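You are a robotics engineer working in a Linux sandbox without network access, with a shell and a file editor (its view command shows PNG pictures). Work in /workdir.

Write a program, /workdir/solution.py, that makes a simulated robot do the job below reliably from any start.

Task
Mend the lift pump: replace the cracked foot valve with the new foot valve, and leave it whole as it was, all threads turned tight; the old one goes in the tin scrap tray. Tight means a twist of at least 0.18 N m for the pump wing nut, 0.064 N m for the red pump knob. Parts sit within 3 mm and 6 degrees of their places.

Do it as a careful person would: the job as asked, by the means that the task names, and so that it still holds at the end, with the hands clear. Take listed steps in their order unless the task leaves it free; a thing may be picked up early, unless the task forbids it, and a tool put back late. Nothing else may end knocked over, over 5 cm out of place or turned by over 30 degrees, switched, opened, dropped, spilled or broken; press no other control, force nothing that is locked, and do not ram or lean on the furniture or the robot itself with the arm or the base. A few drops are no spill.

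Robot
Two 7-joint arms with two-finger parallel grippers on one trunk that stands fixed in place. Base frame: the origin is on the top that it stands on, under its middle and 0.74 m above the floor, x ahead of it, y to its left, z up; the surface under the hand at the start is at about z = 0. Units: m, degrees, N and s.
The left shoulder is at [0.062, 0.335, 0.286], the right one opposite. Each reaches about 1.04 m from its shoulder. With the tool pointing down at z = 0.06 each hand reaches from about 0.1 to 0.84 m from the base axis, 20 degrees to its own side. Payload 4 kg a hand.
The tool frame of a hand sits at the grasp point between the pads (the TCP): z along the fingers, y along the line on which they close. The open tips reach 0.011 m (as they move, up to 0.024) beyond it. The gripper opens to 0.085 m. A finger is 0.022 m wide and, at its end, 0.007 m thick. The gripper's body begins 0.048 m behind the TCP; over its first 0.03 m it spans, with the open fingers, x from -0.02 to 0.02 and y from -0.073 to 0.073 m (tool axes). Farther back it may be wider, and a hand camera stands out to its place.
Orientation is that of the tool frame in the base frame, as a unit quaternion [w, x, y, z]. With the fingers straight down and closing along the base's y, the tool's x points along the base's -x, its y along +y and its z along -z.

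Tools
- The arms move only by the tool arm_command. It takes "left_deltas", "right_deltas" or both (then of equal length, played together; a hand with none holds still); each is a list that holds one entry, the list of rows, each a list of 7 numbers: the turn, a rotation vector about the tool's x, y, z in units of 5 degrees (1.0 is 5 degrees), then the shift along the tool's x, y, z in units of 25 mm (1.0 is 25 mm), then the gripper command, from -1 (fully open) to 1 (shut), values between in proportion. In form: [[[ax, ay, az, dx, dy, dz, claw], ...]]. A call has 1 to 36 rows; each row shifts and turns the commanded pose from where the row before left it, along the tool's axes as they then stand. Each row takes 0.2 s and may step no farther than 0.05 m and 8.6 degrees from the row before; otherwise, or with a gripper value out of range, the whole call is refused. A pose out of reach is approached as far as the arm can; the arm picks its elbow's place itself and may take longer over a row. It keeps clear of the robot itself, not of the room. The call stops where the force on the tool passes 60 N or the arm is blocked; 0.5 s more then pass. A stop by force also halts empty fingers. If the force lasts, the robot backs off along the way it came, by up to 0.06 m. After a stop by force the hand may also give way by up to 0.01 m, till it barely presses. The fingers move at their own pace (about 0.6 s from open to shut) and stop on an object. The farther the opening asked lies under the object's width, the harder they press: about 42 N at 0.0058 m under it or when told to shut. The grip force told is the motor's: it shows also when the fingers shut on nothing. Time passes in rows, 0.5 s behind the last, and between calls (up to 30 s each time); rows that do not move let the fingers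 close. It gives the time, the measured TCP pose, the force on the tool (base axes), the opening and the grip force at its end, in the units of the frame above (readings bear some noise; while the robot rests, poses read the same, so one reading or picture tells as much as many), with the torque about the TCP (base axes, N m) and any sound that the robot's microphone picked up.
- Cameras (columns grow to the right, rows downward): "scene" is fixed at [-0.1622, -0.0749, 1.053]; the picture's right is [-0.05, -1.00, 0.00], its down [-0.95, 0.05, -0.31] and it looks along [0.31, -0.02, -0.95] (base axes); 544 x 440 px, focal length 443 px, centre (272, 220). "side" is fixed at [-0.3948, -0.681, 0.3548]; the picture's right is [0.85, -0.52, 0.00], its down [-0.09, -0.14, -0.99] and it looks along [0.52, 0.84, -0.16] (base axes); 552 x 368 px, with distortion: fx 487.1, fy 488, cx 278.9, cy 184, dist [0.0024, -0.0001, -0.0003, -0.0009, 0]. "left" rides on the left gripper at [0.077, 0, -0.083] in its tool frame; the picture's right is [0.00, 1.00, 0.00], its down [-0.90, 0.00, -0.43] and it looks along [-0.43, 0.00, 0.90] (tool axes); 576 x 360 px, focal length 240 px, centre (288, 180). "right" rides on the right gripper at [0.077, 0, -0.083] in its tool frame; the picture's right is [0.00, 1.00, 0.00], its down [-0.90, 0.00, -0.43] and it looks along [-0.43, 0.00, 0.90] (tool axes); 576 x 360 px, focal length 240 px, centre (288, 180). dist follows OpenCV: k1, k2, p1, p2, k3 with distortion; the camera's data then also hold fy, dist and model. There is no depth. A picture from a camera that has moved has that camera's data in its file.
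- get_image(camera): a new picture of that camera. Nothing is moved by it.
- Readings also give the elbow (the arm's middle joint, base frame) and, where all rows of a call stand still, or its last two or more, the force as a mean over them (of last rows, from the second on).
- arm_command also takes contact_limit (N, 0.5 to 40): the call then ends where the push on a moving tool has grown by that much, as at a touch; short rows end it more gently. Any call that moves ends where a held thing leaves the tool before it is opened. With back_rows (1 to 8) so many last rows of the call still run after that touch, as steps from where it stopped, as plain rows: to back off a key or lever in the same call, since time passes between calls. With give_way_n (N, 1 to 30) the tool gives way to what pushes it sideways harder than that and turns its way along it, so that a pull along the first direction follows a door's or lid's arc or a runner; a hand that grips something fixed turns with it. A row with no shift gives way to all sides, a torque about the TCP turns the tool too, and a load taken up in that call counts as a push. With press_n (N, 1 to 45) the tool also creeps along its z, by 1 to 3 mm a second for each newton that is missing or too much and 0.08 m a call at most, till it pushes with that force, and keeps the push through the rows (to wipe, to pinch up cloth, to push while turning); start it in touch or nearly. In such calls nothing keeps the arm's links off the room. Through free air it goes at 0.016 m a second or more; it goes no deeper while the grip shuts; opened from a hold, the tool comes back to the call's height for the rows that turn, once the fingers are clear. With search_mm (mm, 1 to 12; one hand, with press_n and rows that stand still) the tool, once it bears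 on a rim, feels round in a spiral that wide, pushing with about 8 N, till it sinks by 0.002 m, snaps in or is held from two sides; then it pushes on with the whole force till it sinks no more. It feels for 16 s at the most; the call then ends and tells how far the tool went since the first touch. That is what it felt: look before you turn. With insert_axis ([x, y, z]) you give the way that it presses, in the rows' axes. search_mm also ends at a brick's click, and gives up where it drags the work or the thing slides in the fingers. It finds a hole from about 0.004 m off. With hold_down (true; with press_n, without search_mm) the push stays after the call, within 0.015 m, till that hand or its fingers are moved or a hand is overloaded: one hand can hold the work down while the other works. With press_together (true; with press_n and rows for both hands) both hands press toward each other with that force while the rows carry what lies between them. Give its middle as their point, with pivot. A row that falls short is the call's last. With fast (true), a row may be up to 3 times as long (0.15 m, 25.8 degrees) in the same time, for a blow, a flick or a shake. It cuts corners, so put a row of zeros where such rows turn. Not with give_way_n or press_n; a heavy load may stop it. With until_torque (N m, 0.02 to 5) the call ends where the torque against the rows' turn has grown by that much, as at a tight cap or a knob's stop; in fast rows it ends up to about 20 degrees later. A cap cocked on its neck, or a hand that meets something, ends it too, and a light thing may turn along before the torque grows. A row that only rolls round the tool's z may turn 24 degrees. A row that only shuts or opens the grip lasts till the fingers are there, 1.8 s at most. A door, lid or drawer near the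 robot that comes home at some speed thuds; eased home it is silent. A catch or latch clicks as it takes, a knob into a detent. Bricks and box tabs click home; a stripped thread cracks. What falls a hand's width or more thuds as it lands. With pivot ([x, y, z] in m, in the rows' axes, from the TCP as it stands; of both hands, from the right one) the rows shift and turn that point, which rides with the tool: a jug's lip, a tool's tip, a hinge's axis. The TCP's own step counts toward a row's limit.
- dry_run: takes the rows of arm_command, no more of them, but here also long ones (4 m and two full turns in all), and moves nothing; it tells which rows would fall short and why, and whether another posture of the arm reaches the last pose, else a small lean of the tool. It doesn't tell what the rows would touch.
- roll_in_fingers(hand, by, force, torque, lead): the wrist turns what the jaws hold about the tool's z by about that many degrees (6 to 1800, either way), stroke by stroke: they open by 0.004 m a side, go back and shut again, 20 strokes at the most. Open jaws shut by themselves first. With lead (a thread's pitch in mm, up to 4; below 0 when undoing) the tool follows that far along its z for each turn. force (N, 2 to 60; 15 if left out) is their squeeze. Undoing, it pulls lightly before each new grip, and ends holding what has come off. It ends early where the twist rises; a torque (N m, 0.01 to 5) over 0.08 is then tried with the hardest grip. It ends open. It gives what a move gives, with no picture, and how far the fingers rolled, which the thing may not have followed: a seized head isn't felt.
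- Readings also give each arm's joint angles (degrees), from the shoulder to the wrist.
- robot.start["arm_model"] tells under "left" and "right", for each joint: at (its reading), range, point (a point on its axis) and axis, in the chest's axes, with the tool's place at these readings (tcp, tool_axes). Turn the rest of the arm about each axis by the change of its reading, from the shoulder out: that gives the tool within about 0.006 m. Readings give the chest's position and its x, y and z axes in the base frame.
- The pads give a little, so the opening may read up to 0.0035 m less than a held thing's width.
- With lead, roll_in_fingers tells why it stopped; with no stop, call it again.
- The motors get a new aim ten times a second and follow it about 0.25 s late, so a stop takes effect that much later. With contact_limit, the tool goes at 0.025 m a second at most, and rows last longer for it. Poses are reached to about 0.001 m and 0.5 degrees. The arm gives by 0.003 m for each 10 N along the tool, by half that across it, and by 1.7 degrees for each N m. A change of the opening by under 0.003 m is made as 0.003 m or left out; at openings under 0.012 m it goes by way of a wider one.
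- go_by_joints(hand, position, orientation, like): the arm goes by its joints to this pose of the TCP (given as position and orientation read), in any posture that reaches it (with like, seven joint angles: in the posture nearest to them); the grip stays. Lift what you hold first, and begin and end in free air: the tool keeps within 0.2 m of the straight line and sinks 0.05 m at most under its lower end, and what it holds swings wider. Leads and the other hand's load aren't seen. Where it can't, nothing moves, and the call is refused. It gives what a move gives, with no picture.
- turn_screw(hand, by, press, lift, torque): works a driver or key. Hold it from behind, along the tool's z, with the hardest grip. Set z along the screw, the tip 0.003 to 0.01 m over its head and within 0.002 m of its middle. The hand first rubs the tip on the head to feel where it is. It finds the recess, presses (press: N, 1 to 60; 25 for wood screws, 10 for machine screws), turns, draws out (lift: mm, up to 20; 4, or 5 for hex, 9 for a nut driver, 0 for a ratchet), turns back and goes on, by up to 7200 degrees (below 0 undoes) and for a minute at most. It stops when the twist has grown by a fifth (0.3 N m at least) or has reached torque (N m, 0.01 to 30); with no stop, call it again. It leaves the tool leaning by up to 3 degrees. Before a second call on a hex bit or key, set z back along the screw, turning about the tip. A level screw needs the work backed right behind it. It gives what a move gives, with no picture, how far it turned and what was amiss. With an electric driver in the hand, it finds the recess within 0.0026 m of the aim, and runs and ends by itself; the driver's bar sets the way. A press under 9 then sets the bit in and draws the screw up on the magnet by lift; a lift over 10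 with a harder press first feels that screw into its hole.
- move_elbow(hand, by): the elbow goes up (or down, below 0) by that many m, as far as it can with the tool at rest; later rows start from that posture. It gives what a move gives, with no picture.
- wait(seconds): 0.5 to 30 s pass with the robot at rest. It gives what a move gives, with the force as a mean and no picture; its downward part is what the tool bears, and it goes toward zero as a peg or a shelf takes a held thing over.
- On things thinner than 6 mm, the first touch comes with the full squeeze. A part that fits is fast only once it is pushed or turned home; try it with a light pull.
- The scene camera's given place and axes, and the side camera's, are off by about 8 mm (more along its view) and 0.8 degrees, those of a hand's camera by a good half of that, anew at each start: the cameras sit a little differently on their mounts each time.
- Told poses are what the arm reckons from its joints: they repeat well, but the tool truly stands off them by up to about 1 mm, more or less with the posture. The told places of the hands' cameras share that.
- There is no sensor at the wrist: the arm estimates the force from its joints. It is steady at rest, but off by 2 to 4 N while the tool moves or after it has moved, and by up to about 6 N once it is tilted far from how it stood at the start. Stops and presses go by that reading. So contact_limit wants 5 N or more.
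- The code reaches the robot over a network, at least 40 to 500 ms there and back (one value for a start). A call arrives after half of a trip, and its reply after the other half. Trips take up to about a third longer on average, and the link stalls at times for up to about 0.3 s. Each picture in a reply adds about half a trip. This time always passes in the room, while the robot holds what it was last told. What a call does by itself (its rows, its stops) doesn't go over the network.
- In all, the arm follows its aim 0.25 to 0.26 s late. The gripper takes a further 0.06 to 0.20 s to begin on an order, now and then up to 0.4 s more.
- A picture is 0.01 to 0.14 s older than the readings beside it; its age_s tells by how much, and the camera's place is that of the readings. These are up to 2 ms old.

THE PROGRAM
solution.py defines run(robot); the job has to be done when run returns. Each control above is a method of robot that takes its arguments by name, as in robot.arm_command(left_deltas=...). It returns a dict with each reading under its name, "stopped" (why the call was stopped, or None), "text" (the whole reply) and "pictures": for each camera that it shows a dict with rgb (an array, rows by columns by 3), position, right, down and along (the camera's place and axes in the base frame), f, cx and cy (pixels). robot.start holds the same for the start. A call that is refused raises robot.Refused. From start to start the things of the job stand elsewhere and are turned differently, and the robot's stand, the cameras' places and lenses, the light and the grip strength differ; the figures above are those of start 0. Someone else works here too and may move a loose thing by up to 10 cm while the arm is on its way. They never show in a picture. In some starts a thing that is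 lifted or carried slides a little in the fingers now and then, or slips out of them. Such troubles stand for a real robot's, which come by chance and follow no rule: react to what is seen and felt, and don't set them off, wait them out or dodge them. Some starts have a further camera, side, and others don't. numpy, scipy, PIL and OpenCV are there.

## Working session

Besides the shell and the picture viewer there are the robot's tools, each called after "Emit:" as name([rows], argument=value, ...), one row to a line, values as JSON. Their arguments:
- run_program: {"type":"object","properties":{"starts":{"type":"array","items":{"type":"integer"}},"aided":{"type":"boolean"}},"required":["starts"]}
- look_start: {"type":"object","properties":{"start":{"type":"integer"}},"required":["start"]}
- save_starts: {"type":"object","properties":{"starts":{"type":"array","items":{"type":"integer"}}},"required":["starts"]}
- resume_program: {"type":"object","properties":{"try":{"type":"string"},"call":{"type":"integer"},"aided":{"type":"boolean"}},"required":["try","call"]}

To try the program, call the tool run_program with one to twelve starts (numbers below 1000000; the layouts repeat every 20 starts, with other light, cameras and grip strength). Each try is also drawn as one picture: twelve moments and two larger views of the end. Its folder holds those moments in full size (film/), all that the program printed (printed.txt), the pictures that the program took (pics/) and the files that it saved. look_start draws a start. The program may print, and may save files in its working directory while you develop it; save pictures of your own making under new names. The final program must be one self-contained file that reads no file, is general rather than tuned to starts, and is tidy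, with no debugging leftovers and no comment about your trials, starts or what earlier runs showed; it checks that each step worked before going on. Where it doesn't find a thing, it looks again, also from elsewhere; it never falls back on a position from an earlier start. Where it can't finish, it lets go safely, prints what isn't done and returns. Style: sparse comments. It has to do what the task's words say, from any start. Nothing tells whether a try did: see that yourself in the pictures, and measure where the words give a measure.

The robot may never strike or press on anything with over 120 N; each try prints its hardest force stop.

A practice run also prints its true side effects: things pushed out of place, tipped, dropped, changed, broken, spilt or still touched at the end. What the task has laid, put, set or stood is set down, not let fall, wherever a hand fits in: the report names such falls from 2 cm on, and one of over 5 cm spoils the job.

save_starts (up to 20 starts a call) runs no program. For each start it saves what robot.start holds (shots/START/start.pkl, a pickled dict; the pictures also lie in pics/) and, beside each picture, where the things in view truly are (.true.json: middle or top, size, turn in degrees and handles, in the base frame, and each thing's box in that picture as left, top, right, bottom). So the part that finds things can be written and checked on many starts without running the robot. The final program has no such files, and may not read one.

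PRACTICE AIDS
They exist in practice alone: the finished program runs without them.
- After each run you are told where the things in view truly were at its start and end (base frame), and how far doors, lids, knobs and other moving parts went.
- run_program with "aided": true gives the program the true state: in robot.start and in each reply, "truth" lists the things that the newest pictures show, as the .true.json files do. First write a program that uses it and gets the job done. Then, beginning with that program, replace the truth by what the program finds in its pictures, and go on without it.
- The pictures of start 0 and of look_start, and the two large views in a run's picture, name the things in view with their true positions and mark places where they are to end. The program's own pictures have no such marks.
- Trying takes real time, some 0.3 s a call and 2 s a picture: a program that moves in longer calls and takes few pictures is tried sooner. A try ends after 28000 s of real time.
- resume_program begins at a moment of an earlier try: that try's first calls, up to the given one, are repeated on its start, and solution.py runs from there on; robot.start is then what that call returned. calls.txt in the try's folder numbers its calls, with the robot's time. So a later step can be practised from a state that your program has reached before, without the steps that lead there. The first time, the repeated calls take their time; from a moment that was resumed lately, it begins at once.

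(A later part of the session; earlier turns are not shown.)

```bash
cd /workdir && wc -l src/*.py && cat src/e_job.py
```

```text
  207 src/a_base.py
  256 src/b_parts.py
  240 src/c_eyes.py
  128 src/d_room.py
  649 src/e_job.py
  170 src/z_dev.py
 1650 total


CLEAR, SURE, LIKELY, FAINT = 0.7, 0.5, 0.28, 0.17
LOOKOUT = 0.32
# The shut fingertips go round a nut at this radius, so many degrees behind the wing that they push.
ORBIT, BEHIND = 0.0235, 38
# N on a wing. The last push bears 11 to 19 mm from the stud, which makes 0.28 to 0.5 N m.
SNUG, PUSH = 6, 26


class Handler:
    """Finds, picks up, carries and sets down the loose parts."""

    def __init__(self, robot, stand, things):
        self.robot, self.stand, self.room = robot, stand, Room(stand, things)
        self.arms = [Arm(robot, 'right'), Arm(robot, 'left')]
        self.eyes, self.worker, self.active = Eyes(robot, self.room, self.arms), None, None

    def travel(self, arm, p, R, width=None):
        width = arm.width if width is None else width
        why = arm.follow(self.room.route(arm, p, R, width), rehearse=True)
        if why == SHORT:
            high = 0.36 + (arm.load.tips if arm.load else 0)
            arm.go(arm.within_reach(at(arm.aim, high), arm.aim_R))
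            arm.swing(arm.within_reach(at(p, high), R), R)
            why = arm.follow(self.room.route(arm, p, R, width), rehearse=True)
        if why:
            raise Retry('the way was blocked: ' + why)
        arm.settle()

    def approach(self, arm, p, R, width):
        if apart(self.use(arm).aim, p) > 0.04 or np.linalg.norm(turn_of(arm.aim_R.T @ R)) > 60:
            self.travel(arm, p, R, width)
        else:
            arm.go(p, R, width)

    def withdraw(self, arm):
        if not arm.folded:
            self.travel(arm, *arm.ready)

    def use(self, arm):
        """Clears the table of the other arm, and has this one's camera calibrated."""
        other = self.arms[arm is self.arms[0]]
        if not other.folded:
            self.withdraw(other)
            other.fold()
        if arm.folded:
            arm.unfold()
        self.active = arm
        if self.stand.seen and not arm.calibrated:
            arm.calibrated = True
            self.eyes.fit(self.stand, self.circle(arm, self.stand), LEVEL / 5, calibrate=True)
        return arm

    def views_from(self, arm, places, rolls):
        """Views from these places, or from as far above them as is safe; those that the arm can't get to are left out."""
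        for p, roll in zip(places, rolls):
            self.use(arm)
            R, blocks = upright(bearing(p - arm.shoulder) + 180 + roll), self.room.blocks()
            p = arm.within_reach(p, R)
            p = p + UP * blocks.rise(p, R, [OPEN])
            if blocks.clearance(p, R, OPEN) > 0.01 and not arm.follow(self.room.route(arm, p, R, OPEN), rehearse=True):
                arm.settle()
                yield self.eyes.look(arm)

    @staticmethod
    def rolls(arm, roll):
        return (roll, 0, -roll) if arm.sign * arm.joints[6] > 0 else (-roll, 0, roll)

    def circle(self, arm, pump):
        """Three views of the pump from different sides, places and heights."""
        top = max([(pump.points[:, 2]).max()] + [points[:, 2].max() for thing in self.room.known() for points in thing.bulk() if apart(thing.p, pump.p) < 0.1])
        places = [at(pump.p + pump.R[:, 0] * along, top + above) for along, above in ((0.05, 0.09), (0, 0.05), (-0.05, 0.09))]
        views = list(self.views_from(arm, places, self.rolls(arm, 100)))
        if len(views) < 3:
            views += self.views_from(arm, places[::-1], self.rolls(arm, 60))
        if len(views) < 2:
            raise Retry('the hand does not get over the pump')
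        return views

    def nearest_arm(self, p):
        return min(self.arms, key=lambda arm: max(abs(apart(p, arm.shoulder) - 0.46), 0.17) + 0.01 * (arm is not self.active))

    def lookouts(self, near):
        """Views to search in: from above that place, from the scene camera, and from places all round."""
        centre = self.stand.p if self.stand.seen else np.array([0.3, 0, 0])
        ring = sorted([centre + 0.25 * heading(a) for a in range(0, 360, 60)], key=lambda p: apart(p, near))
        for place in [near] + [p for p in ring if p[0] > 0.05 and self.room.holds(p, 0.1)]:
            arm = self.nearest_arm(place)
            yield from self.views_from(arm, [at(place, LOOKOUT)] * 3, self.rolls(arm, 120) if place is near else (90, -90))
            if place is near:
                self.withdraw(self.active)
                yield self.eyes.look()

    def hunt(self, part):
        """Looks for a part that is not where it was, and makes out how it stands or lies."""
        part.seen, decoys = False, []
        for view in self.lookouts(part.p):
            score, guess = self.eyes.search(part, [view], lambda spot: all(apart(spot, p) > 0.025 for p in decoys))
            score, guess = max((score, guess), self.eyes.best([part.at_home(self.stand)], [view]), key=lambda found: found[0])
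            if score > LIKELY:
                if self.study(part, guess):
                    return
                decoys.append(guess.mark)
        raise Failed('the %s is nowhere to be seen' % part.name)

    def study(self, part, guess):
        middle, size = guess.p + guess.R @ centre_of(guess.points), np.linalg.norm(np.ptp(guess.points, axis=0))
        arm = self.nearest_arm(middle)
        views, inward = [], heading(bearing(self.stand.p - middle))
        for offset, roll in (((0, 0, 0.07), 110), ((0.07, 0, 0.1), 70), (0.09 * inward + 0.1 * UP, 110)):
            if len(views) < 2:
                views += self.views_from(arm, [middle + offset + UP * 0.6 * size] * 3, self.rolls(arm, roll))
        if len(views) < 2:
            return False
        near = [self.eyes.search(part, views[k:] + views[:k], lambda spot: apart(spot, middle) < 0.04 + size / 2 + middle[2])[1] for k in (0, 1)]
        score, found = self.eyes.best([self.eyes.fit(g, views) for g in (guess, *near) if g], views)
        askew_score, askew = self.eyes.best([self.eyes.fit(found, views, FREE)], views)
        if askew_score > score + 0.06 * found.stands and askew.lowest > self.room.surface(middle) - 0.004:
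            score, found = askew_score, askew
        if score > (LIKELY if apart(found.p, part.p) < 0.004 else SURE):
            part.pose, part.shapes, part.seen = found.pose, found.shapes, True
        return part.seen

    def examine(self, arm, part):
        """Checks from close above that the part is about where it is thought to be, and corrects its pose."""
        views = [self.eyes.look(arm)]
        guesses = [part.posed(part.p, spun(yaw) @ part.R) for yaw in ((0, 30, 60, 90, -30, -60) if isinstance(part, Nut) and part.stands else (0,))]
        moves = LEVEL * (1, 1, 1, 1, 1, not (isinstance(part, Valve) and part.stands))
        score, found = self.eyes.best([self.eyes.fit(guess, views, moves) for guess in guesses[:1]], views)
        if score < CLEAR and len(guesses) > 1:
            score, found = self.eyes.best([self.eyes.fit(guess, views, moves) for guess in guesses], views)
        part.seen = score > (LIKELY if apart(found.p, part.p) < 0.004 else CLEAR)
        if part.seen:
            part.pose = found.pose
        return part.seen

    def confirm(self, arm, part):
        if not (part.seen and self.examine(arm, part)):
            self.hunt(part)

    def best(self, arms, poses, width, without=(), liked=None):
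        """The most comfortable of these tool poses, with the arm for it."""
        blocks, ranked = self.room.blocks(without), []
        for arm in arms:
            for p, R, cost in poses:
                if arm.reaches(p, R) and arm.reaches(p + UP * 0.05, R):
                    free, roll = blocks.clearance(p, R, width), arm.roll(p, R)
                    if free > -0.005:
                        cost += (tilt(R @ DOWN) / 4 + 100 * max(0.035 - free, 0) + 3000 * max(0.003 - free, 0) + max(abs(roll) - 90, 0) / 20
                                 + abs(roll - arm.joints[6]) / 300 + 5 * (arm is not (liked or self.worker)))
                        ranked.append((cost, len(ranked), arm, p, R))
        if not ranked:
            raise Failed('no hand gets there')
        return min(ranked)[2:]

    def take(self, part, liked=None):
        """Finds the part, grips it and lifts it clear; returns the arm that holds it."""
        for _ in range(5):
            before, unmoved = part.p, False
            if not part.seen:
                self.hunt(part)
                unmoved = np.linalg.norm(part.p - before) < 0.008
            around = [thing for thing in self.room.things if thing is part or apart(thing.p, part.p) < 0.01 and isinstance(thing, Part)]
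            arm, p, R = self.best(self.arms, part.grasps(), part.opening, around, liked)
            self.travel(self.use(arm), self.above(part, p, R), R, part.opening)
            before, before_R = part.pose
            part.seen = self.examine(arm, part) or unmoved
            spin = part.R @ before_R.T
            if part.seen and apart(part.p, before) < 0.006 and np.linalg.norm(turn_of(spin)) < 8:
                self.grip(arm, part, part.p + spin @ (p - before), spin @ R)
                if not self.pull(arm, 0.008):
                    self.release(arm, part.lowest)
                    part.stuck(self.stand)
                    raise Retry('the %s is stuck' % part.name)
                self.lift(arm)
                if part.tall and not part.stood:
                    self.check_grip(arm)
                return arm
        raise Retry('the %s is never where it seemed' % part.name)

    def above(self, part, p, R):
        """Where the guarded descent to a grip begins: for a fallen part, above all that the hand might brush."""
        return p + UP * max(part.hover, 0 if part.stands else self.room.blocks().rise(p, R, [part.opening]))

    def grip(self, arm, part, p, R):
        self.approach(arm, self.above(part, p, R), R, part.opening)
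        touched = arm.go(p, contact_limit=8) and arm.p[2] > p[2] + 0.003
        if not touched:
            arm.go(width=0)
        least, most = (part.width - 0.004, part.width) if part.stands else (0.008, np.ptp(part.points @ part.R.T @ R[:, 1]))
        if touched or not least < arm.gap < most + 0.004:
            part.seen = False
            raise Retry('the fingers missed the ' + part.name)
        part.held, part.stood, arm.load = (R.T @ (part.p - at(p, arm.p[2])), R.T @ part.R), part.stands, part

    def pull(self, arm, by):
        """Whether the held part comes up under a light pull."""
        z = arm.p[2]
        arm.go(at(arm.aim, z + by))
        if arm.p[2] > z + by / 2:
            return True
        arm.go(at(arm.aim, z))
        return False

    def lift(self, arm):
        if isinstance(arm.load, Plunger) and arm.load.stands:
            arm.load.slide(Plunger.HANGING)
        why = arm.go(arm.aim + UP * max(self.room.blocks().rise(arm.aim, arm.aim_R, [arm.gap], arm.load), 0.025), step=0.02)
        if why:
            raise Retry('the %s did not come up: %s' % (arm.load.name, why))
        arm.settle()

    def check_grip(self, arm):
        """Corrects how the part sits in the fingers. Its depth along the line of sight can't be told, and is kept."""
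        part, view = arm.load, self.eyes.look(arm)
        pads = arm.p + arm.R[:, 2] * (TIP - 0.007)
        across = np.cross(arm.R[:, 1], pads - view.frame()[0])
        moves = np.array([[*across * 0.002 / np.linalg.norm(across), 0, 0, 0], [0, 0, 0, *arm.R[:, 1] * part.play[0]], [0, 0, 0, *part.R[:, 2] * part.play[1]]])
        score, found = self.eyes.best([self.eyes.fit(part, [view], moves, pads)], [view])
        if score < CLEAR and part.tall:
            swung = self.eyes.best([part.swung(pads, arm.R[:, 1] * by) for by in range(-96, 97, 8)], [view])[1]
            score, found = self.eyes.best([found, self.eyes.fit(swung, [view], moves, pads)], [view])
        if score > SURE:
            part.pose, part.shapes, part.held = found.pose, found.shapes, (arm.R.T @ (found.p - arm.p), arm.R.T @ found.R)
        return view

    def carry(self, arm, poses, above, without=()):
        """Carries the held part to above the handiest of these poses (each with a cost), and returns that pose."""
        part = arm.load
        _, p, R = self.best([arm], [(*part.tool_for(p, R), cost) for p, R, cost in poses], part.opening, without)
        self.travel(arm, p + UP * above, R)
        return part.pose_in(p, R)

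    def lower(self, arm, p, R, start, limit=6):
        """Brings the held part down to this pose until it touches; returns how far it stays above it."""
        tool, tool_R = arm.load.tool_for(p, R)
        arm.go(tool + UP * start, tool_R, step=0.02)
        arm.go(tool - UP * 0.005, contact_limit=limit)
        return arm.p[2] - tool[2]

    def release(self, arm, floor):
        """Lets go of a part that bears on that height, and rises clear of it."""
        part, arm.load = arm.load, None
        part.pose, part.held, part.seen = (at(part.p, floor), spun(part.yaw)), None, part.stood and tilt(part.R) < 15
        arm.go(width=max(part.opening, min(arm.gap + 0.018, OPEN)))
        arm.go(arm.aim + UP * part.hover)
        arm.settle()

    def resting(self, part, spot, R):
        return spot - UP * (part.points @ R[2]).min(), R

    def park(self, arm, taker=None):
        """Stands the held part on a free piece of the table for the next grip, or lays it there if this grip can't right it."""
        part, taker = arm.load, taker or self.worker
        spot, needed = self.room.free_spot(part, [arm, taker]), part.lean_needed(arm.R)
        by_foot = part.tall and np.linalg.norm(arm.p - part.p) < 0.04
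        awkward = by_foot or needed > STEEPEST + 30 and apart(part.p, spot) > 0.05
        lean = 0 if awkward and tilt(part.R) < 140 else np.clip(needed, -35, STEEPEST)
        if lean > 35:
            return self.stand_up(arm, lean)
        easy = [yaw for yaw in range(0, 360, 15) if abs(taker.roll(spot, upright(yaw))) < 125]
        ways = [part.posed(*self.resting(part, spot, upright(yaw, lean) @ part.held[1])) for yaw in range(0, 360, 15)]
        p, R = self.carry(arm, [(*way.pose, 0 if any(map(way.handy, easy)) else 5) for way in ways], 0.03)
        self.check_grip(arm)
        self.lower(arm, p, R, 0.028)
        self.release(arm, 0)
        self.confirm(arm, part)

    def stand_up(self, arm, lean):
        """Sets down a part that was gripped lying, with the hand turned out almost level."""
        part = arm.load
        spot, tool_R = self.room.far_spot(arm, lean)
        p, R = self.resting(part, spot, tool_R @ part.held[1])
        tool, tool_R = part.tool_for(p, R)
        start = at(tool - WRIST * tool_R[:, 2], 0.3 + part.waist / 2), upright(yaw_lean(tool_R @ DOWN)[0])
        self.travel(arm, *start)
        arm.swing(tool + UP * 0.18, tool_R)
        try:
            if isinstance(part, Plunger):
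                part.slide(Plunger.HANGING)
            arm.go(tool + UP * 0.04)
            self.check_grip(arm)
< truncated lines 291-351 >
...eyes.fit(pump, views, calibrate=True, stages=(120, 260))], views)
        if score < 0.65:
            raise Retry('the pump is not clearly seen')
        self.eyes.fit(pump, [scene], 0 * LEVEL, calibrate=True)
        self.stand.pose, self.stand.seen, self.worker.calibrated = pump.pose, True, True
        for part in (*fitted, self.old):
            home = part.at_home(self.stand)
            part.pose, part.shapes, part.seen = home.pose, home.shapes, True
        for part in (self.barrel, self.plunger):
            part.grips = {yaw: cost + 6 * (abs(self.worker.roll(pump.p, upright(pump.yaw + yaw))) > 145) for yaw, cost in type(part).grips.items()}
        for nut in self.nuts:
            nut.R = self.eyes.best([nut.posed(nut.p, nut.R @ spun(yaw)) for yaw in range(-90, 90, 10)], views)[1].R
        for thing in (self.leaflet, self.new):
            standing = thing.posed(*thing.pose)
            standing.rests = [(0, 0)]
            found = self.first_sight([scene, *views], lambda view: self.eyes.search(standing, [view]), LIKELY)
            thing.pose, thing.seen = (found or self.stand).pose, bool(found)
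        if not self.new.seen:
            self.hunt(self.new)
        self.find_tray([scene, *views])

    def find_tray(self, views=()):
        near, self.tray.seen = self.tray.p if self.tray.seen else self.stand.p, False
        for view in chain(views, self.lookouts(near)):
            score, rough = self.eyes.tray(view, self.stand.p, 0.45)
            if score > FAINT:
                inward = heading(bearing(self.stand.p - rough[0]))
                places = [at(rough[0] + inward * by, 0.18) for by in (0, 0, 0.05, 0.05, 0.05, 0.1)]
                close = islice(self.views_from(self.active, places, (0, 70, -70, 110, 0, -110)), 2)
                pose = self.first_sight(close, lambda view: self.eyes.tray(view, rough[0], 0.04), LIKELY)
                if pose:
                    self.tray.pose, self.tray.seen = pose, True
                    return
        raise Failed('the scrap tray is nowhere to be seen')

    def facing(self, nut):
        """The handier of the two tool headings along the line of the studs."""
        return min((self.stand.yaw, self.stand.yaw + 180), key=lambda yaw: abs(self.worker.roll(self.home(nut), upright(yaw))))

    def look_at(self, nut):
        """Makes sure that the nut is on its stud, and sees how its wings stand."""
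        arm = self.worker
        arm.go(nut.p + UP * (nut.tips + TIP + 0.03), upright(self.facing(nut) - 45), nut.opening)
        arm.settle()
        self.confirm(arm, nut)
        if apart(nut.p, self.home(nut)) > 0.004 or nut.p[2] < COVER_Z - 0.01:
            nut.undone = None
            raise Retry('the %s is not on its stud' % nut.name)
        nut.pose = at((nut.p + self.home(nut)) / 2, COVER_Z + PITCH * nut.undone / 360), spun(nut.yaw)

    def reach_in(self, nut, p, R):
        arm = self.worker
        self.approach(arm, at(p, 0.215), R, 0.0)
        arm.go(p + UP * 0.016)
        if arm.go(p, contact_limit=8) and arm.p[2] > p[2] + 0.003:
            arm.go(at(p, 0.21))
            self.look_at(nut)
            raise Retry('the fingers landed on a wing')

    def finger(self, nut, sense):
        """Sets the shut fingertips down between the wings. Returns their stop for each further turn of the nut."""
        stud, wings, undone = self.home(nut), nut.yaw + 180, nut.undone
        R = turn(12 * heading(bearing(stud - self.stand.p) + 90)) @ upright(self.facing(nut))

        def stop(by):
            tips = stud + ORBIT * heading(wings + by - BEHIND * sense) + UP * (0.009 + PITCH * np.clip(undone + by, 0, THREAD) / 360)
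            return tips - TIP * R[:, 2], R, 0.0

        self.reach_in(nut, stop((BEHIND - 90) * sense)[0], R)
        return stop

    def turned_by(self, nut, by):
        nut.undone = np.clip(nut.undone + by, 0, THREAD)
        nut.pose = self.home(nut) + UP * PITCH * nut.undone / 360, spun(nut.yaw + by)

    def unscrew(self, nut):
        """Spins the nut almost off with the fingertips; the last part turn is made with its hub in the grip."""
        arm, yaw = self.use(self.worker), self.facing(nut)
        for _ in range(14):
            by = max(THREAD - 20 - nut.undone, 200)
            by -= (nut.yaw + by - yaw + 45) % 180
            stop = self.finger(nut, 1)
            run = np.linspace(BEHIND - 90, by, int(by / 22) + 4)[1:]
            arm.follow([stop(a) for a in run])
            self.turned_by(nut, max(run[arm.rows_done - 1], 0))
            arm.go(arm.aim + UP * 0.025)
            self.look_at(nut)
            wings = wrap(nut.yaw - yaw, 180)
            if -62 < wings < 0:
                self.grip(arm, nut, nut.p + UP * (nut.tips + TIP), upright(yaw + wings))
                arm.go(R=upright(yaw + 42))
                if self.pull(arm, 0.004):
                    nut.undone = None
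                    self.lift(arm)
                    return arm
                self.release(arm, nut.p[2])
        raise Failed('the %s does not come off' % nut.name)

    def take_off(self, part):
        self.park(self.unscrew(part) if getattr(part, 'undone', None) is not None else self.take(part))

    def scrap(self):
        old, tray = self.old, self.tray
        tools = [upright(yaw, lean) for yaw in range(0, 360, 15) for lean in (0, 10, -10, 20, -20)]
        if not old.seen:
            self.hunt(old)
        if not tray.seen or tray.holds(old):
            self.find_tray()
        if tray.holds(old):
            return
        carrier = self.best(self.arms, [(at(tray.p, 0.012) - TIP * R[:, 2], R, 0) for R in tools], old.opening, [tray])[0]
        arm = self.take(old, carrier)
        if arm is not carrier:
            self.park(arm, carrier)
            arm = self.take(old, carrier)
        for _ in range(3):
            p, R = self.carry(arm, [(*self.resting(old, at(tray.p, TRAY_FLOOR), R @ old.held[1]), 0) for R in tools], 0.1, [tray])
            score, pose = self.eyes.tray(self.check_grip(arm), tray.p, 0.13)
            if score < LIKELY:
                break
            tray.pose = pose
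            if apart(tray.p, p) < 0.02:
                if self.lower(arm, at(tray.p, p[2]), R, 0.04) < 0.009:
                    self.release(arm, TRAY_FLOOR)
                    views = [self.eyes.look(arm)]
                    old.seen = self.eyes.best([self.eyes.fit(old, views)], views)[0] > LIKELY
                    if old.seen:
                        return
                break
        tray.seen = False
        raise Retry('the cracked valve is not in the tray')

    def insert(self, arm, p, R, start, slack=0.0015):
        """Lowers the held part into its place, and feels for that if it catches on a rim."""
        if self.lower(arm, p, R, start) < slack:
            return True
        for search in [{}] * arm.load.tall + [{'search_mm': 4}]:
            felt = arm.follow([(arm.aim, arm.aim_R, arm.width)] * 3, press_n=8, **search) or ''
            if 'it sank' in felt or arm.load.p[2] < p[2] + slack:
                return True
        return False

    def seat(self, part):
        """Puts the new valve or the barrel on the pump's plate."""
        arm, home = self.fetch(part), self.home(part)
        if part is self.new:
            turns, above = [spun(self.stand.yaw + yaw - arm.yaw + part.yaw) for yaw in range(45, 360, 90)], 0.014
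        else:
            turns, above = [self.stand.R], 0.032
        p, R = self.carry(arm, [(home, R, 0) for R in turns], above + 0.012, [self.new])
        self.check_grip(arm)
        if not self.insert(arm, p, R, above) or part.p[2] > SEAT_Z + 0.007:
            part.stood = False
            raise Retry('the %s does not go home' % part.name)
        self.release(arm, SEAT_Z)
        self.confirm(arm, part)
        if np.linalg.norm(part.p - home) > 0.003 or not part.stands or (part is self.barrel and abs(wrap(part.yaw - self.stand.yaw)) > 3.5):
            part.seen = False
            raise Retry('the %s is not in its place' % part.name)

    def cover_is_down(self, arm):
        p, views = at(self.stand.p, self.plunger.p[2]), [self.eyes.look(arm)]
        states = [self.plunger.posed(p, self.stand.R).slide(COVER_Z + high - p[2], slant) for high, slant in ((0, 0), (0.018, 0), (0.009, 9), (0.009, -9))]
        score, found = self.eyes.best(states, views)
        return score > SURE and found is states[0]

    def press_cover(self, nut):
        """Presses on the cover on both sides of this nut's stud, where it may be cocked; returns whether it lies home there."""
        arm, p = self.use(self.worker), self.home(nut) + UP * TIP
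        self.travel(arm, p + UP * 0.03, upright(self.facing(nut)), 0.02)
        for limit in (10, 20, 35):
            arm.go(p - UP * 0.006, contact_limit=limit)
            down = arm.p[2] < p[2] + 0.002
            if down:
                break
        arm.go(p + UP * 0.03)
        return down

    def close(self):
        """Leads the piston into the barrel and the cover over the studs."""
        plunger, home = self.plunger, self.home(self.plunger)
        arm = self.fetch(plunger)
        _, R = self.carry(arm, [(home, self.stand.R, 0), (home, self.stand.R @ spun(180), 30)], 0.088, [self.barrel, self.new])
        self.check_grip(arm)
        for nudge in (0, 0, 1.2, -1.2, 2.4, -2.4):
            if not self.insert(arm, at(home, 0.085), R @ spun(nudge), max(plunger.p[2] - 0.095, 0.03), 0.003) or plunger.p[2] > 0.115:
                break
            if plunger.p[2] > 0.088:
                self.lower(arm, at(home, 0.085), R @ spun(nudge), plunger.p[2] - 0.085, 10)
            if self.cover_is_down(arm):
                if self.lower(arm, home, plunger.R, 0.014, 10) > 0.008:
                    break
                plunger.slide(Plunger.FITTED)
                self.release(arm, PISTON_Z)
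                self.confirm(arm, plunger)
                square = apart(plunger.p, home) < 0.003 and abs(wrap(plunger.yaw - self.stand.yaw, 180)) < 3
                if square and all(self.press_cover(nut) for nut in self.nuts):
                    return
                break
            arm.go(arm.aim + UP * (0.116 - plunger.p[2]), step=0.02)
            self.check_grip(arm)
        raise Retry('the cover does not go home')

    def start_thread(self, nut):
        arm, yaw, p = self.fetch(nut), self.facing(nut), self.home(nut) + UP * PITCH * THREAD / 360
        R = spun(yaw + 28 - arm.yaw + nut.yaw)
        self.travel(arm, *nut.tool_for(p + UP * 0.024, R))
        for _ in range(2):
            self.check_grip(arm)
            if self.insert(arm, p, R, 0.01, 0.001):
                tool, tool_R = nut.tool_for(nut.p - UP * 0.0005, spun(-70) @ nut.R)
                arm.go(arm.aim + tool - arm.p, tool_R)
                if not self.pull(arm, 0.004):
                    nut.undone = THREAD - 70
                    self.release(arm, p[2])
                    return self.look_at(nut)
            arm.go(arm.aim + UP * 0.02)
            arm.go(R=nut.tool_for(p, R)[1])
        raise Retry('the %s does not take the thread' % nut.name)

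    def spin_down(self, nut):
        """Spins the nut down with the fingertips; returns whether it came to bear."""
        arm, seat, stop = self.worker, -nut.undone, self.finger(nut, -1)
        by, push = 90 - BEHIND, 0
        while push < SNUG and by > seat - 400:
            run = np.arange(by, seat + 100, -22.5)[1:]
            if len(run):
                arm.follow([stop(a) for a in run], contact_limit=14)
                by = run[arm.rows_done - 1]
            else:
                by -= 20
                arm.follow([stop(by)] * 2, lag=0.035)
            push = heading(nut.yaw + by - 90) @ arm.force
        arm.follow([stop(by + 20), stop(by + 45), (stop(by + 45)[0] + UP * 0.025, arm.aim_R, 0.0)])
        self.turned_by(nut, by + 10)
        self.look_at(nut)
        return push >= SNUG

    def push_wing(self, nut):
        """Pushes square on the outer half of a wing; returns whether it bore the whole push without turning away."""
        arm, facing, outward = self.worker, self.facing(nut), bearing(self.home(nut) - self.stand.p)
        wing = outward - 30 + wrap(nut.yaw - 18 - outward + 30, 180)
        ahead, R = heading(wing - 90), upright(facing + wrap(wing - facing, 90))
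        start = self.home(nut) + 0.022 * heading(wing) - 0.025 * ahead + UP * (0.009 + TIP)
        self.reach_in(nut, start, R)
        push = way = 0
        while push < PUSH and way < 0.021 and ahead @ (arm.aim - start) < 0.05:
            if arm.follow([(arm.aim + ahead * np.clip((PUSH + 3 - push) / 3000, 0.0015, 0.005), R, 0.0)] * 2, lag=0.035):
                break
            push, way = -ahead @ arm.force, ahead @ (arm.p - start)
        back = arm.p - 0.003 * ahead
        arm.follow([(back, R, 0.0), (back, R, 0.0), (back + UP * 0.025, R, 0.0)], step=0.02)
        self.turned_by(nut, -18)
        self.look_at(nut)
        return push >= PUSH and way < 0.021

    def fasten(self, nut):
        if nut.undone is None:
            self.start_thread(nut)
        self.use(self.worker)
        for _ in range(4):
            if not self.spin_down(nut):
                break
            if self.push_wing(nut):
                if nut.undone < 200:
                    return
                break
        self.take_off(nut)
        raise Retry('the %s did not come tight on the cover' % nut.name)

    def attempt(self, step, *args):
        for tried in range(8):
            try:
                if tried:
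                    self.recover()
                return step(*args)
            except (Retry, self.robot.Refused) as why:
                print('Trying again:', why)
        raise Failed('it went wrong too often')

    def give_up(self):
        for step, *args in [(self.recover,)] * 2 + [(self.withdraw, arm) for arm in self.arms]:
            try:
                step(*args)
            except (Failed, self.robot.Refused) as why:
                print('While letting go:', why)

    def run(self):
        steps = [('find the pump, the new valve and the tray', self.survey),
                 *[('take off the ' + part.name, self.take_off, part) for part in (*self.nuts, self.plunger, self.barrel)],
                 ('put the cracked valve in the tray', self.scrap),
                 *[('put in the ' + part.name, self.seat, part) for part in (self.new, self.barrel)],
                 ('put on the plunger and cover', self.close),
                 *[('tighten the ' + nut.name, self.fasten, nut) for nut in self.nuts],
                 ('take the hand away', lambda: self.withdraw(self.active))]
        for k, (_, *step) in enumerate(steps):
            try:
                self.attempt(*step)
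            except Failed as why:
                print('Stopped, as %s. Not done: %s.' % (why, '; '.join(name for name, *_ in steps[k:])))
                return self.give_up()
        print('The pump is mended.')


def run(robot):
    Job(robot).run()
```

```bash
cd /workdir && sed -n 288,353p src/e_job.py
```

```text
            arm.swing(*start)
        self.hunt(part)

    def fetch(self, part):
        """Has the working arm hold the part straight, by way of the table if it can't at once."""
        for _ in range(10):
            arm = self.take(part)
            if arm is self.worker and part.stood and part.handy(arm.yaw) and tilt(arm.aim_R @ DOWN) < 5.5:
                return arm
            self.park(arm)
        raise Failed('the %s cannot be gripped straight' % part.name)

    def recover(self):
        """After a mishap: sets down what is held, or lets go, and lets things come to rest."""
        arm = self.active
        if arm and arm.load:
            self.lift(arm)
            self.park(arm)
        elif arm:
            arm.go(width=min(arm.gap + 0.012, OPEN))
            arm.go(arm.aim + UP * self.room.blocks().rise(arm.aim, arm.aim_R, [arm.gap]))
            arm.note(self.robot.wait(seconds=1.5))


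class Job(Handler):
    def __init__(self, robot):
        self.tray, self.leaflet, self.plunger, self.barrel = Tray(), Leaflet(), Plunger(), Barrel()
        self.nuts = [Nut('first wing nut', STUD), Nut('second wing nut', -STUD)]
        self.old, self.new = Valve('cracked valve', BLACK), Valve('new valve', BRASS)
        super().__init__(robot, Stand(), [self.tray, self.leaflet, self.plunger, self.barrel, *self.nuts, self.old, self.new])

    def home(self, part):
        return part.at_home(self.stand).p

    def first_sight(self, views, search, least):
        for view in views:
            score, found = search(view)
            if score > least:
                return found
        return None

    def survey(self):
        for arm in self.arms:
            self.withdraw(arm)
        self.stand.pose, self.stand.seen = (np.zeros(3), np.eye(3)), False
        fitted = [self.plunger, self.barrel, *self.nuts]
        pump = Thing('pump', [shape for part in fitted for shape in part.at_home(self.stand).placed()] + self.stand.shapes)
        scene = self.eyes.look()
        rough = (self.first_sight([scene], lambda view: self.eyes.search(pump, [view]), SURE)
                 or self.first_sight(self.lookouts(np.array([0.3, 0, 0])), lambda view: self.eyes.search(pump, [view]), SURE))
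        if not rough:
            raise Failed('the pump is nowhere to be seen')
        self.worker = min(self.arms, key=lambda arm: abs(apart(rough.p, arm.shoulder) - 0.45) - 0.03 * arm.sign)
        views = self.circle(self.use(self.worker), rough)
        pump = self.eyes.fit(rough, views, 3 * LEVEL, calibrate=True)
        pump = self.eyes.best([pump, pump.posed(pump.p, pump.R @ spun(180))], views)[1]
        score, pump = self.eyes.best([self.eyes.fit(pump, views, calibrate=True, stages=(120, 260))], views)
        if score < 0.65:
            raise Retry('the pump is not clearly seen')
        self.eyes.fit(pump, [scene], 0 * LEVEL, calibrate=True)
        self.stand.pose, self.stand.seen, self.worker.calibrated = pump.pose, True, True
        for part in (*fitted, self.old):
            home = part.at_home(self.stand)
            part.pose, part.shapes, part.seen = home.pose, home.shapes, True
        for part in (self.barrel, self.plunger):
            part.grips = {yaw: cost + 6 * (abs(self.worker.roll(pump.p, upright(pump.yaw + yaw))) > 145) for yaw, cost in type(part).grips.items()}
```

```bash
cd /workdir && cat src/b_parts.py
```

```text
# Sizes of the pump; its frame has x along the studs and the spout towards -y.
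STUD, STUD_TOP, SEAT_Z, COVER_Z, PISTON_Z = 0.056, 0.150, 0.030, 0.142, 0.052
PITCH, THREAD = 0.001, 6 * 360
TRAY_FLOOR = 0.004
GREEN, RED, BRASS, BLACK, PLAIN = range(5)


def box(length, width, low, high, x=0.0, y=0.0):
    return np.array([(x + a * length / 2, y + b * width / 2, z) for a in (-1, 1) for b in (-1, 1) for z in (low, high)])


def turned(*rings, x=0.0, y=0.0):
    return np.array([radius * heading(a) + (x, y, z) for radius, z in rings for a in range(0, 360, 18)])


def tube(radius, *ends):
    ring = turned((radius, 0))[::2]
    return np.vstack([ring[:, order] + end for end in ends for order in ([0, 1, 2], [0, 2, 1], [2, 0, 1])])


def centre_of(points):
    return (points.min(0) + points.max(0)) / 2


class Thing:
    """Convex, coloured shapes in a frame whose origin is the middle of the thing's foot. The first one marks it."""
    rests, turns, doubt, held = [(0, 0)], 12, 0.05, None

    def __init__(self, name, shapes):
        self.name, self.shapes = name, shapes
        self.p, self.R, self.seen = np.zeros(3), np.eye(3), False

    @property
    def pose(self):
        return self.p, self.R

    @pose.setter
    def pose(self, pose):
        self.p, self.R = pose

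    @property
    def yaw(self):
        return yaw_lean(self.R)[0]

    @property
    def points(self):
        return np.vstack([points for points, _ in self.shapes])

    @property
    def mark(self):
        return self.p + self.R @ centre_of(self.shapes[0][0])

    @property
    def lowest(self):
        return self.p[2] + (self.points @ self.R[2]).min()

    def placed(self, pose=None):
        p, R = pose or self.pose
        return [(p + points @ R.T, colour) for points, colour in self.shapes]

    def bulk(self):
        return [points for points, _ in self.placed()]

    def posed(self, p, R):
        twin = copy.copy(self)
        twin.pose = p, R
        return twin

    def ways(self):
        """Copies of the thing in each of the ways that it can rest."""
        return [self.posed(self.p, turn([lying, 0, 0]) @ spun(rolled)) for lying, rolled in self.rests]


class Stand(Thing):
    def __init__(self):
        studs = [(turned((radius, low), (radius, high), x=x), PLAIN) for x in (STUD, -STUD)
                 for radius, low, high in ((0.006, SEAT_Z, 0.132), (0.003, 0.132, STUD_TOP))]
        super().__init__('pump', [(box(0.143, 0.071, 0.018, SEAT_Z), GREEN), (box(0.197, 0.118, 0, 0.015), RED), *studs])


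class Tray(Thing):
    def __init__(self):
        super().__init__('scrap tray', [])

    def holds(self, part):
        return np.all(np.abs((part.p - self.p) @ self.R) < (0.04, 0.035, 0.03))

    def bulk(self):
        walls = [box(0.1, 0.003, 0, 0.024, y=y) for y in (0.044, -0.044)] + [box(0.003, 0.09, 0, 0.024, x=x) for x in (0.049, -0.049)]
        return [self.p + points @ self.R.T for points in walls + [box(0.1, 0.09, 0, TRAY_FLOOR)]]


class Leaflet(Thing):
    """The leaning sheet, known by the places of its coloured drawings."""
    turns = 24

    def __init__(self):
        drawings = [(63, 139, -136, -102, GREEN), (49, 59, -148, -90, RED), (143, 153, -148, -90, RED), (59, 143, -99, -90, RED),
                    (59, 143, -148, -140, RED), (144, 162, -41, -24, RED), (49, 153, -164, -163, PLAIN)]
        super().__init__('leaflet', [(self.patch(*edges), colour) for *edges, colour in drawings])

    @staticmethod
    def patch(left, right, low, high):
        return np.array([(u, 0.589 * v, 132.5 + 0.808 * v) for u in (left, right) for v in (low, high)]) / 1000

    def bulk(self):
        strips = [self.patch(-210, 210, v, v + 41) for v in range(-164, 164, 41)]
        return [self.p + np.vstack([points, points * (1, 1, 0)]) @ self.R.T for points in strips]


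LEANS = (0, 4, -4, 10, -10, 18, -18, 26, -26, 34, -34)
STEEPEST = 65


class Part(Thing):
    """A loose part whose place on the pump is `home`.

    Standing, it is gripped across `width` with the fingertips at the height `tips`; lying, at its `waist`, or at its foot to get it out of a corner.
    `grips` are the tool's headings on it, with a cost each. `play` tells by how many degrees it is seen to tilt and to turn in the fingers.
    """

    def __init__(self, name, shapes, home):
        super().__init__(name, shapes)
        self.home, self.stood = np.array(home, float), True

    @property
    def stands(self):
        return tilt(self.R) < 8

    @property
    def tall(self):
        return self.tips > 0.05

    @property
    def hover(self):
        """How far above its grip the fingers are clear of it."""
        return max(self.points[:, 2].max() - self.tips + 0.025, 0.05)

    def handy(self, yaw):
        """Whether a tool with this heading has one of the grips in which the part can be fitted."""
        return any(abs(wrap(yaw - self.yaw - grip)) < 10 for grip, cost in self.grips.items() if not cost)

    def at_home(self, stand):
        return self.posed(stand.p + stand.R @ self.home, stand.R)

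    def stuck(self, stand):
        self.seen = False

    def pose_in(self, p, R):
        offset, rotation = self.held
        return p + R @ offset, R @ rotation

    def bulk_in(self, p, R):
        """Its bulk in a tool at this pose. A tall part that is held aslant may swing down."""
        twin = self.posed(*self.pose_in(p, R))
        return twin.bulk() + [p + TIP * R[:, 2] + turned((0.04, 0), (0.04, -self.waist))] * (self.tall and tilt(twin.R) > 20)

    def swung(self, pivot, by):
        return self.posed(pivot + turn(by) @ (self.p - pivot), turn(by) @ self.R)

    def tool_for(self, p, R):
        """The tool pose that brings the held part to this pose."""
        offset, rotation = self.held
        return p - R @ rotation.T @ offset, R @ rotation.T

    def lean_needed(self, R):
        """The tool's lean that stands the part up if it is gripped with this orientation."""
        x, _, z = R.T @ self.R[:, 2]
        return (np.degrees(np.arctan2(x, -z)) + 150) % 360 - 150

    def grasps(self):
        """Tool poses that grip the part as it stands or lies, each with a cost."""
        if self.stands:
            tools = [(upright(self.yaw + yaw, lean), abs(np.sin(np.radians(lean))), cost) for yaw, cost in self.grips.items() for lean in LEANS]
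            return [(self.p + UP * (self.tips + 0.009 * slant) - TIP * R[:, 2], R, cost) for R, slant, cost in tools]
        axis, floor, found = self.R[:, 2], self.lowest, []
        foot = self.points[:, 2].max() - self.waist
        places = [(foot, 0)] if tilt(self.R) > 140 else [(self.waist, 0), (foot, 40)] if self.tall else [(self.waist, 0)]
        for (along, cost), yaw, lean in product(places, (0, 10, -10, 180, 170, -170), (0, 12, -12, 25, -25, 36, -36)):
            R = upright(bearing(axis) + 180 + yaw, lean)
            tips = self.p + axis * along + R[:, 2] * self.width / 4
            tips[2] = max(tips[2], floor + 0.0015 + 0.011 * abs(np.sin(np.radians(lean))))
            left = 0 if cost else max(self.lean_needed(R) - STEEPEST, -25 - self.lean_needed(R), 0)
            found.append((tips - TIP * R[:, 2], R, cost + left / 2 + max(left - 25, 0) + abs(wrap(yaw, 180)) / 2))
        return found


class Nut(Part):
    tips, waist, width, play = 0.003, 0.0145, 0.0147, (0, 8)
    grips = {0: 0, 180: 0, 20: 5, -20: 5, 160: 5, -160: 5}
    rests = [(0, 0), (90, 0), (117, 0)]

    def __init__(self, name, x):
        outline = (7.5, 3.2), (17, 8.6), (19, 16), (17.8, 21.5), (10.3, 21.5), (7.5, 10.7)
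        wing = np.array([(r, y, z) for r, z in outline for y in (-1.6, 1.6)]) / 1000
        super().__init__(name, [(turned((0.0076, 0), (0.0076, 0.011)), BRASS), (wing, BRASS), (wing * (-1, 1, 1), BRASS)], (x, 0, COVER_Z))
        self.undone = 0.0  # degrees up its thread; None when it is off

    @property
    def opening(self):
        return 0.034 if self.stands else 0.056

    def stuck(self, stand):
        self.seen = apart(self.p, self.at_home(stand).p) < 0.004
        self.undone = THREAD - 70 if self.seen else None


class Valve(Part):
    tips, waist, width, opening, play = 0.008, 0.0175, 0.018, 0.045, (0, 0)
    grips = dict.fromkeys(range(0, 360, 15), 0)
    rests = [(0, 0), (112, 0), (180, 0)]

    def __init__(self, name, colour):
        super().__init__(name, [(turned((0.009, 0), (0.009, 0.022)), colour), (turned((0.0157, 0), (0.0157, 0.0045)), colour)], (0, 0, SEAT_Z))


class Barrel(Part):
    tips, waist, width, opening, play = 0.069, 0.08, 0.049, 0.075, (4, 1)
    grips = {35: 0, 145: 0, -35: 8, -145: 8, 0: 8, 180: 8}
    rests, doubt = [(0, 0), (90, 72), (90, -72), (90, 180), (180, 0)], 0.005

    def __init__(self):
        bend = (0, -0.0485, 0.058)
        super().__init__('barrel', [(turned((0.024, 0), (0.025, 0.09)), BRASS), (tube(0.0072, (0, -0.025, 0.058), bend), BRASS),
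                                    (tube(0.0072, bend, (0, -0.056, 0.043)), BRASS)], (0, 0, SEAT_Z))


class Plunger(Part):
    """The plunger with its knob, and the cover that slides on its rod."""
    tips, waist, width, opening, play = 0.132, 0.146, 0.038, 0.065, (4, 3)
    grips = {90: 0, 270: 0, 45: 4, 135: 4, 225: 4, 315: 4}
    HANGING, FITTED = 0.049, COVER_Z - PISTON_Z

    def __init__(self):
        super().__init__('plunger', [], (0, 0, PISTON_Z))
        self.slide(self.HANGING)

    def slide(self, top, slant=0):
        cover, boss = (points @ turn([0, slant, 0]).T + UP * top for points in (box(0.136, 0.052, -0.01, 0), turned((0.0125, 0), (0.0125, 0.01))))
        self.shapes = [(cover, GREEN), (boss, BRASS), (turned((0.0195, 0), (0.0195, 0.039)), PLAIN), (turned((0.005, top + 0.01), (0.005, 0.127)), PLAIN),
                       (turned((0.012, 0.127), (0.019, 0.14), (0.019, 0.151), (0.013, 0.158)), RED)]
        return self

    def at_home(self, stand):
        return super().at_home(stand).slide(self.FITTED)

    def swung(self, pivot, by):
        twin = super().swung(pivot, by)
        return twin.slide(self.HANGING) if tilt(twin.R) < 75 else twin

    def ways(self):
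        """It stands, leans on an end of the cover, or lies with the cover anywhere on the rod."""
        lying = [self.posed(self.p, turn([90, 0, 0])).slide(top) for top in np.linspace(self.HANGING, 0.117, 7)]
        return [self.posed(self.p, turn([0, lean, 0])).slide(self.HANGING) for lean in (0, 43)] + lying
```

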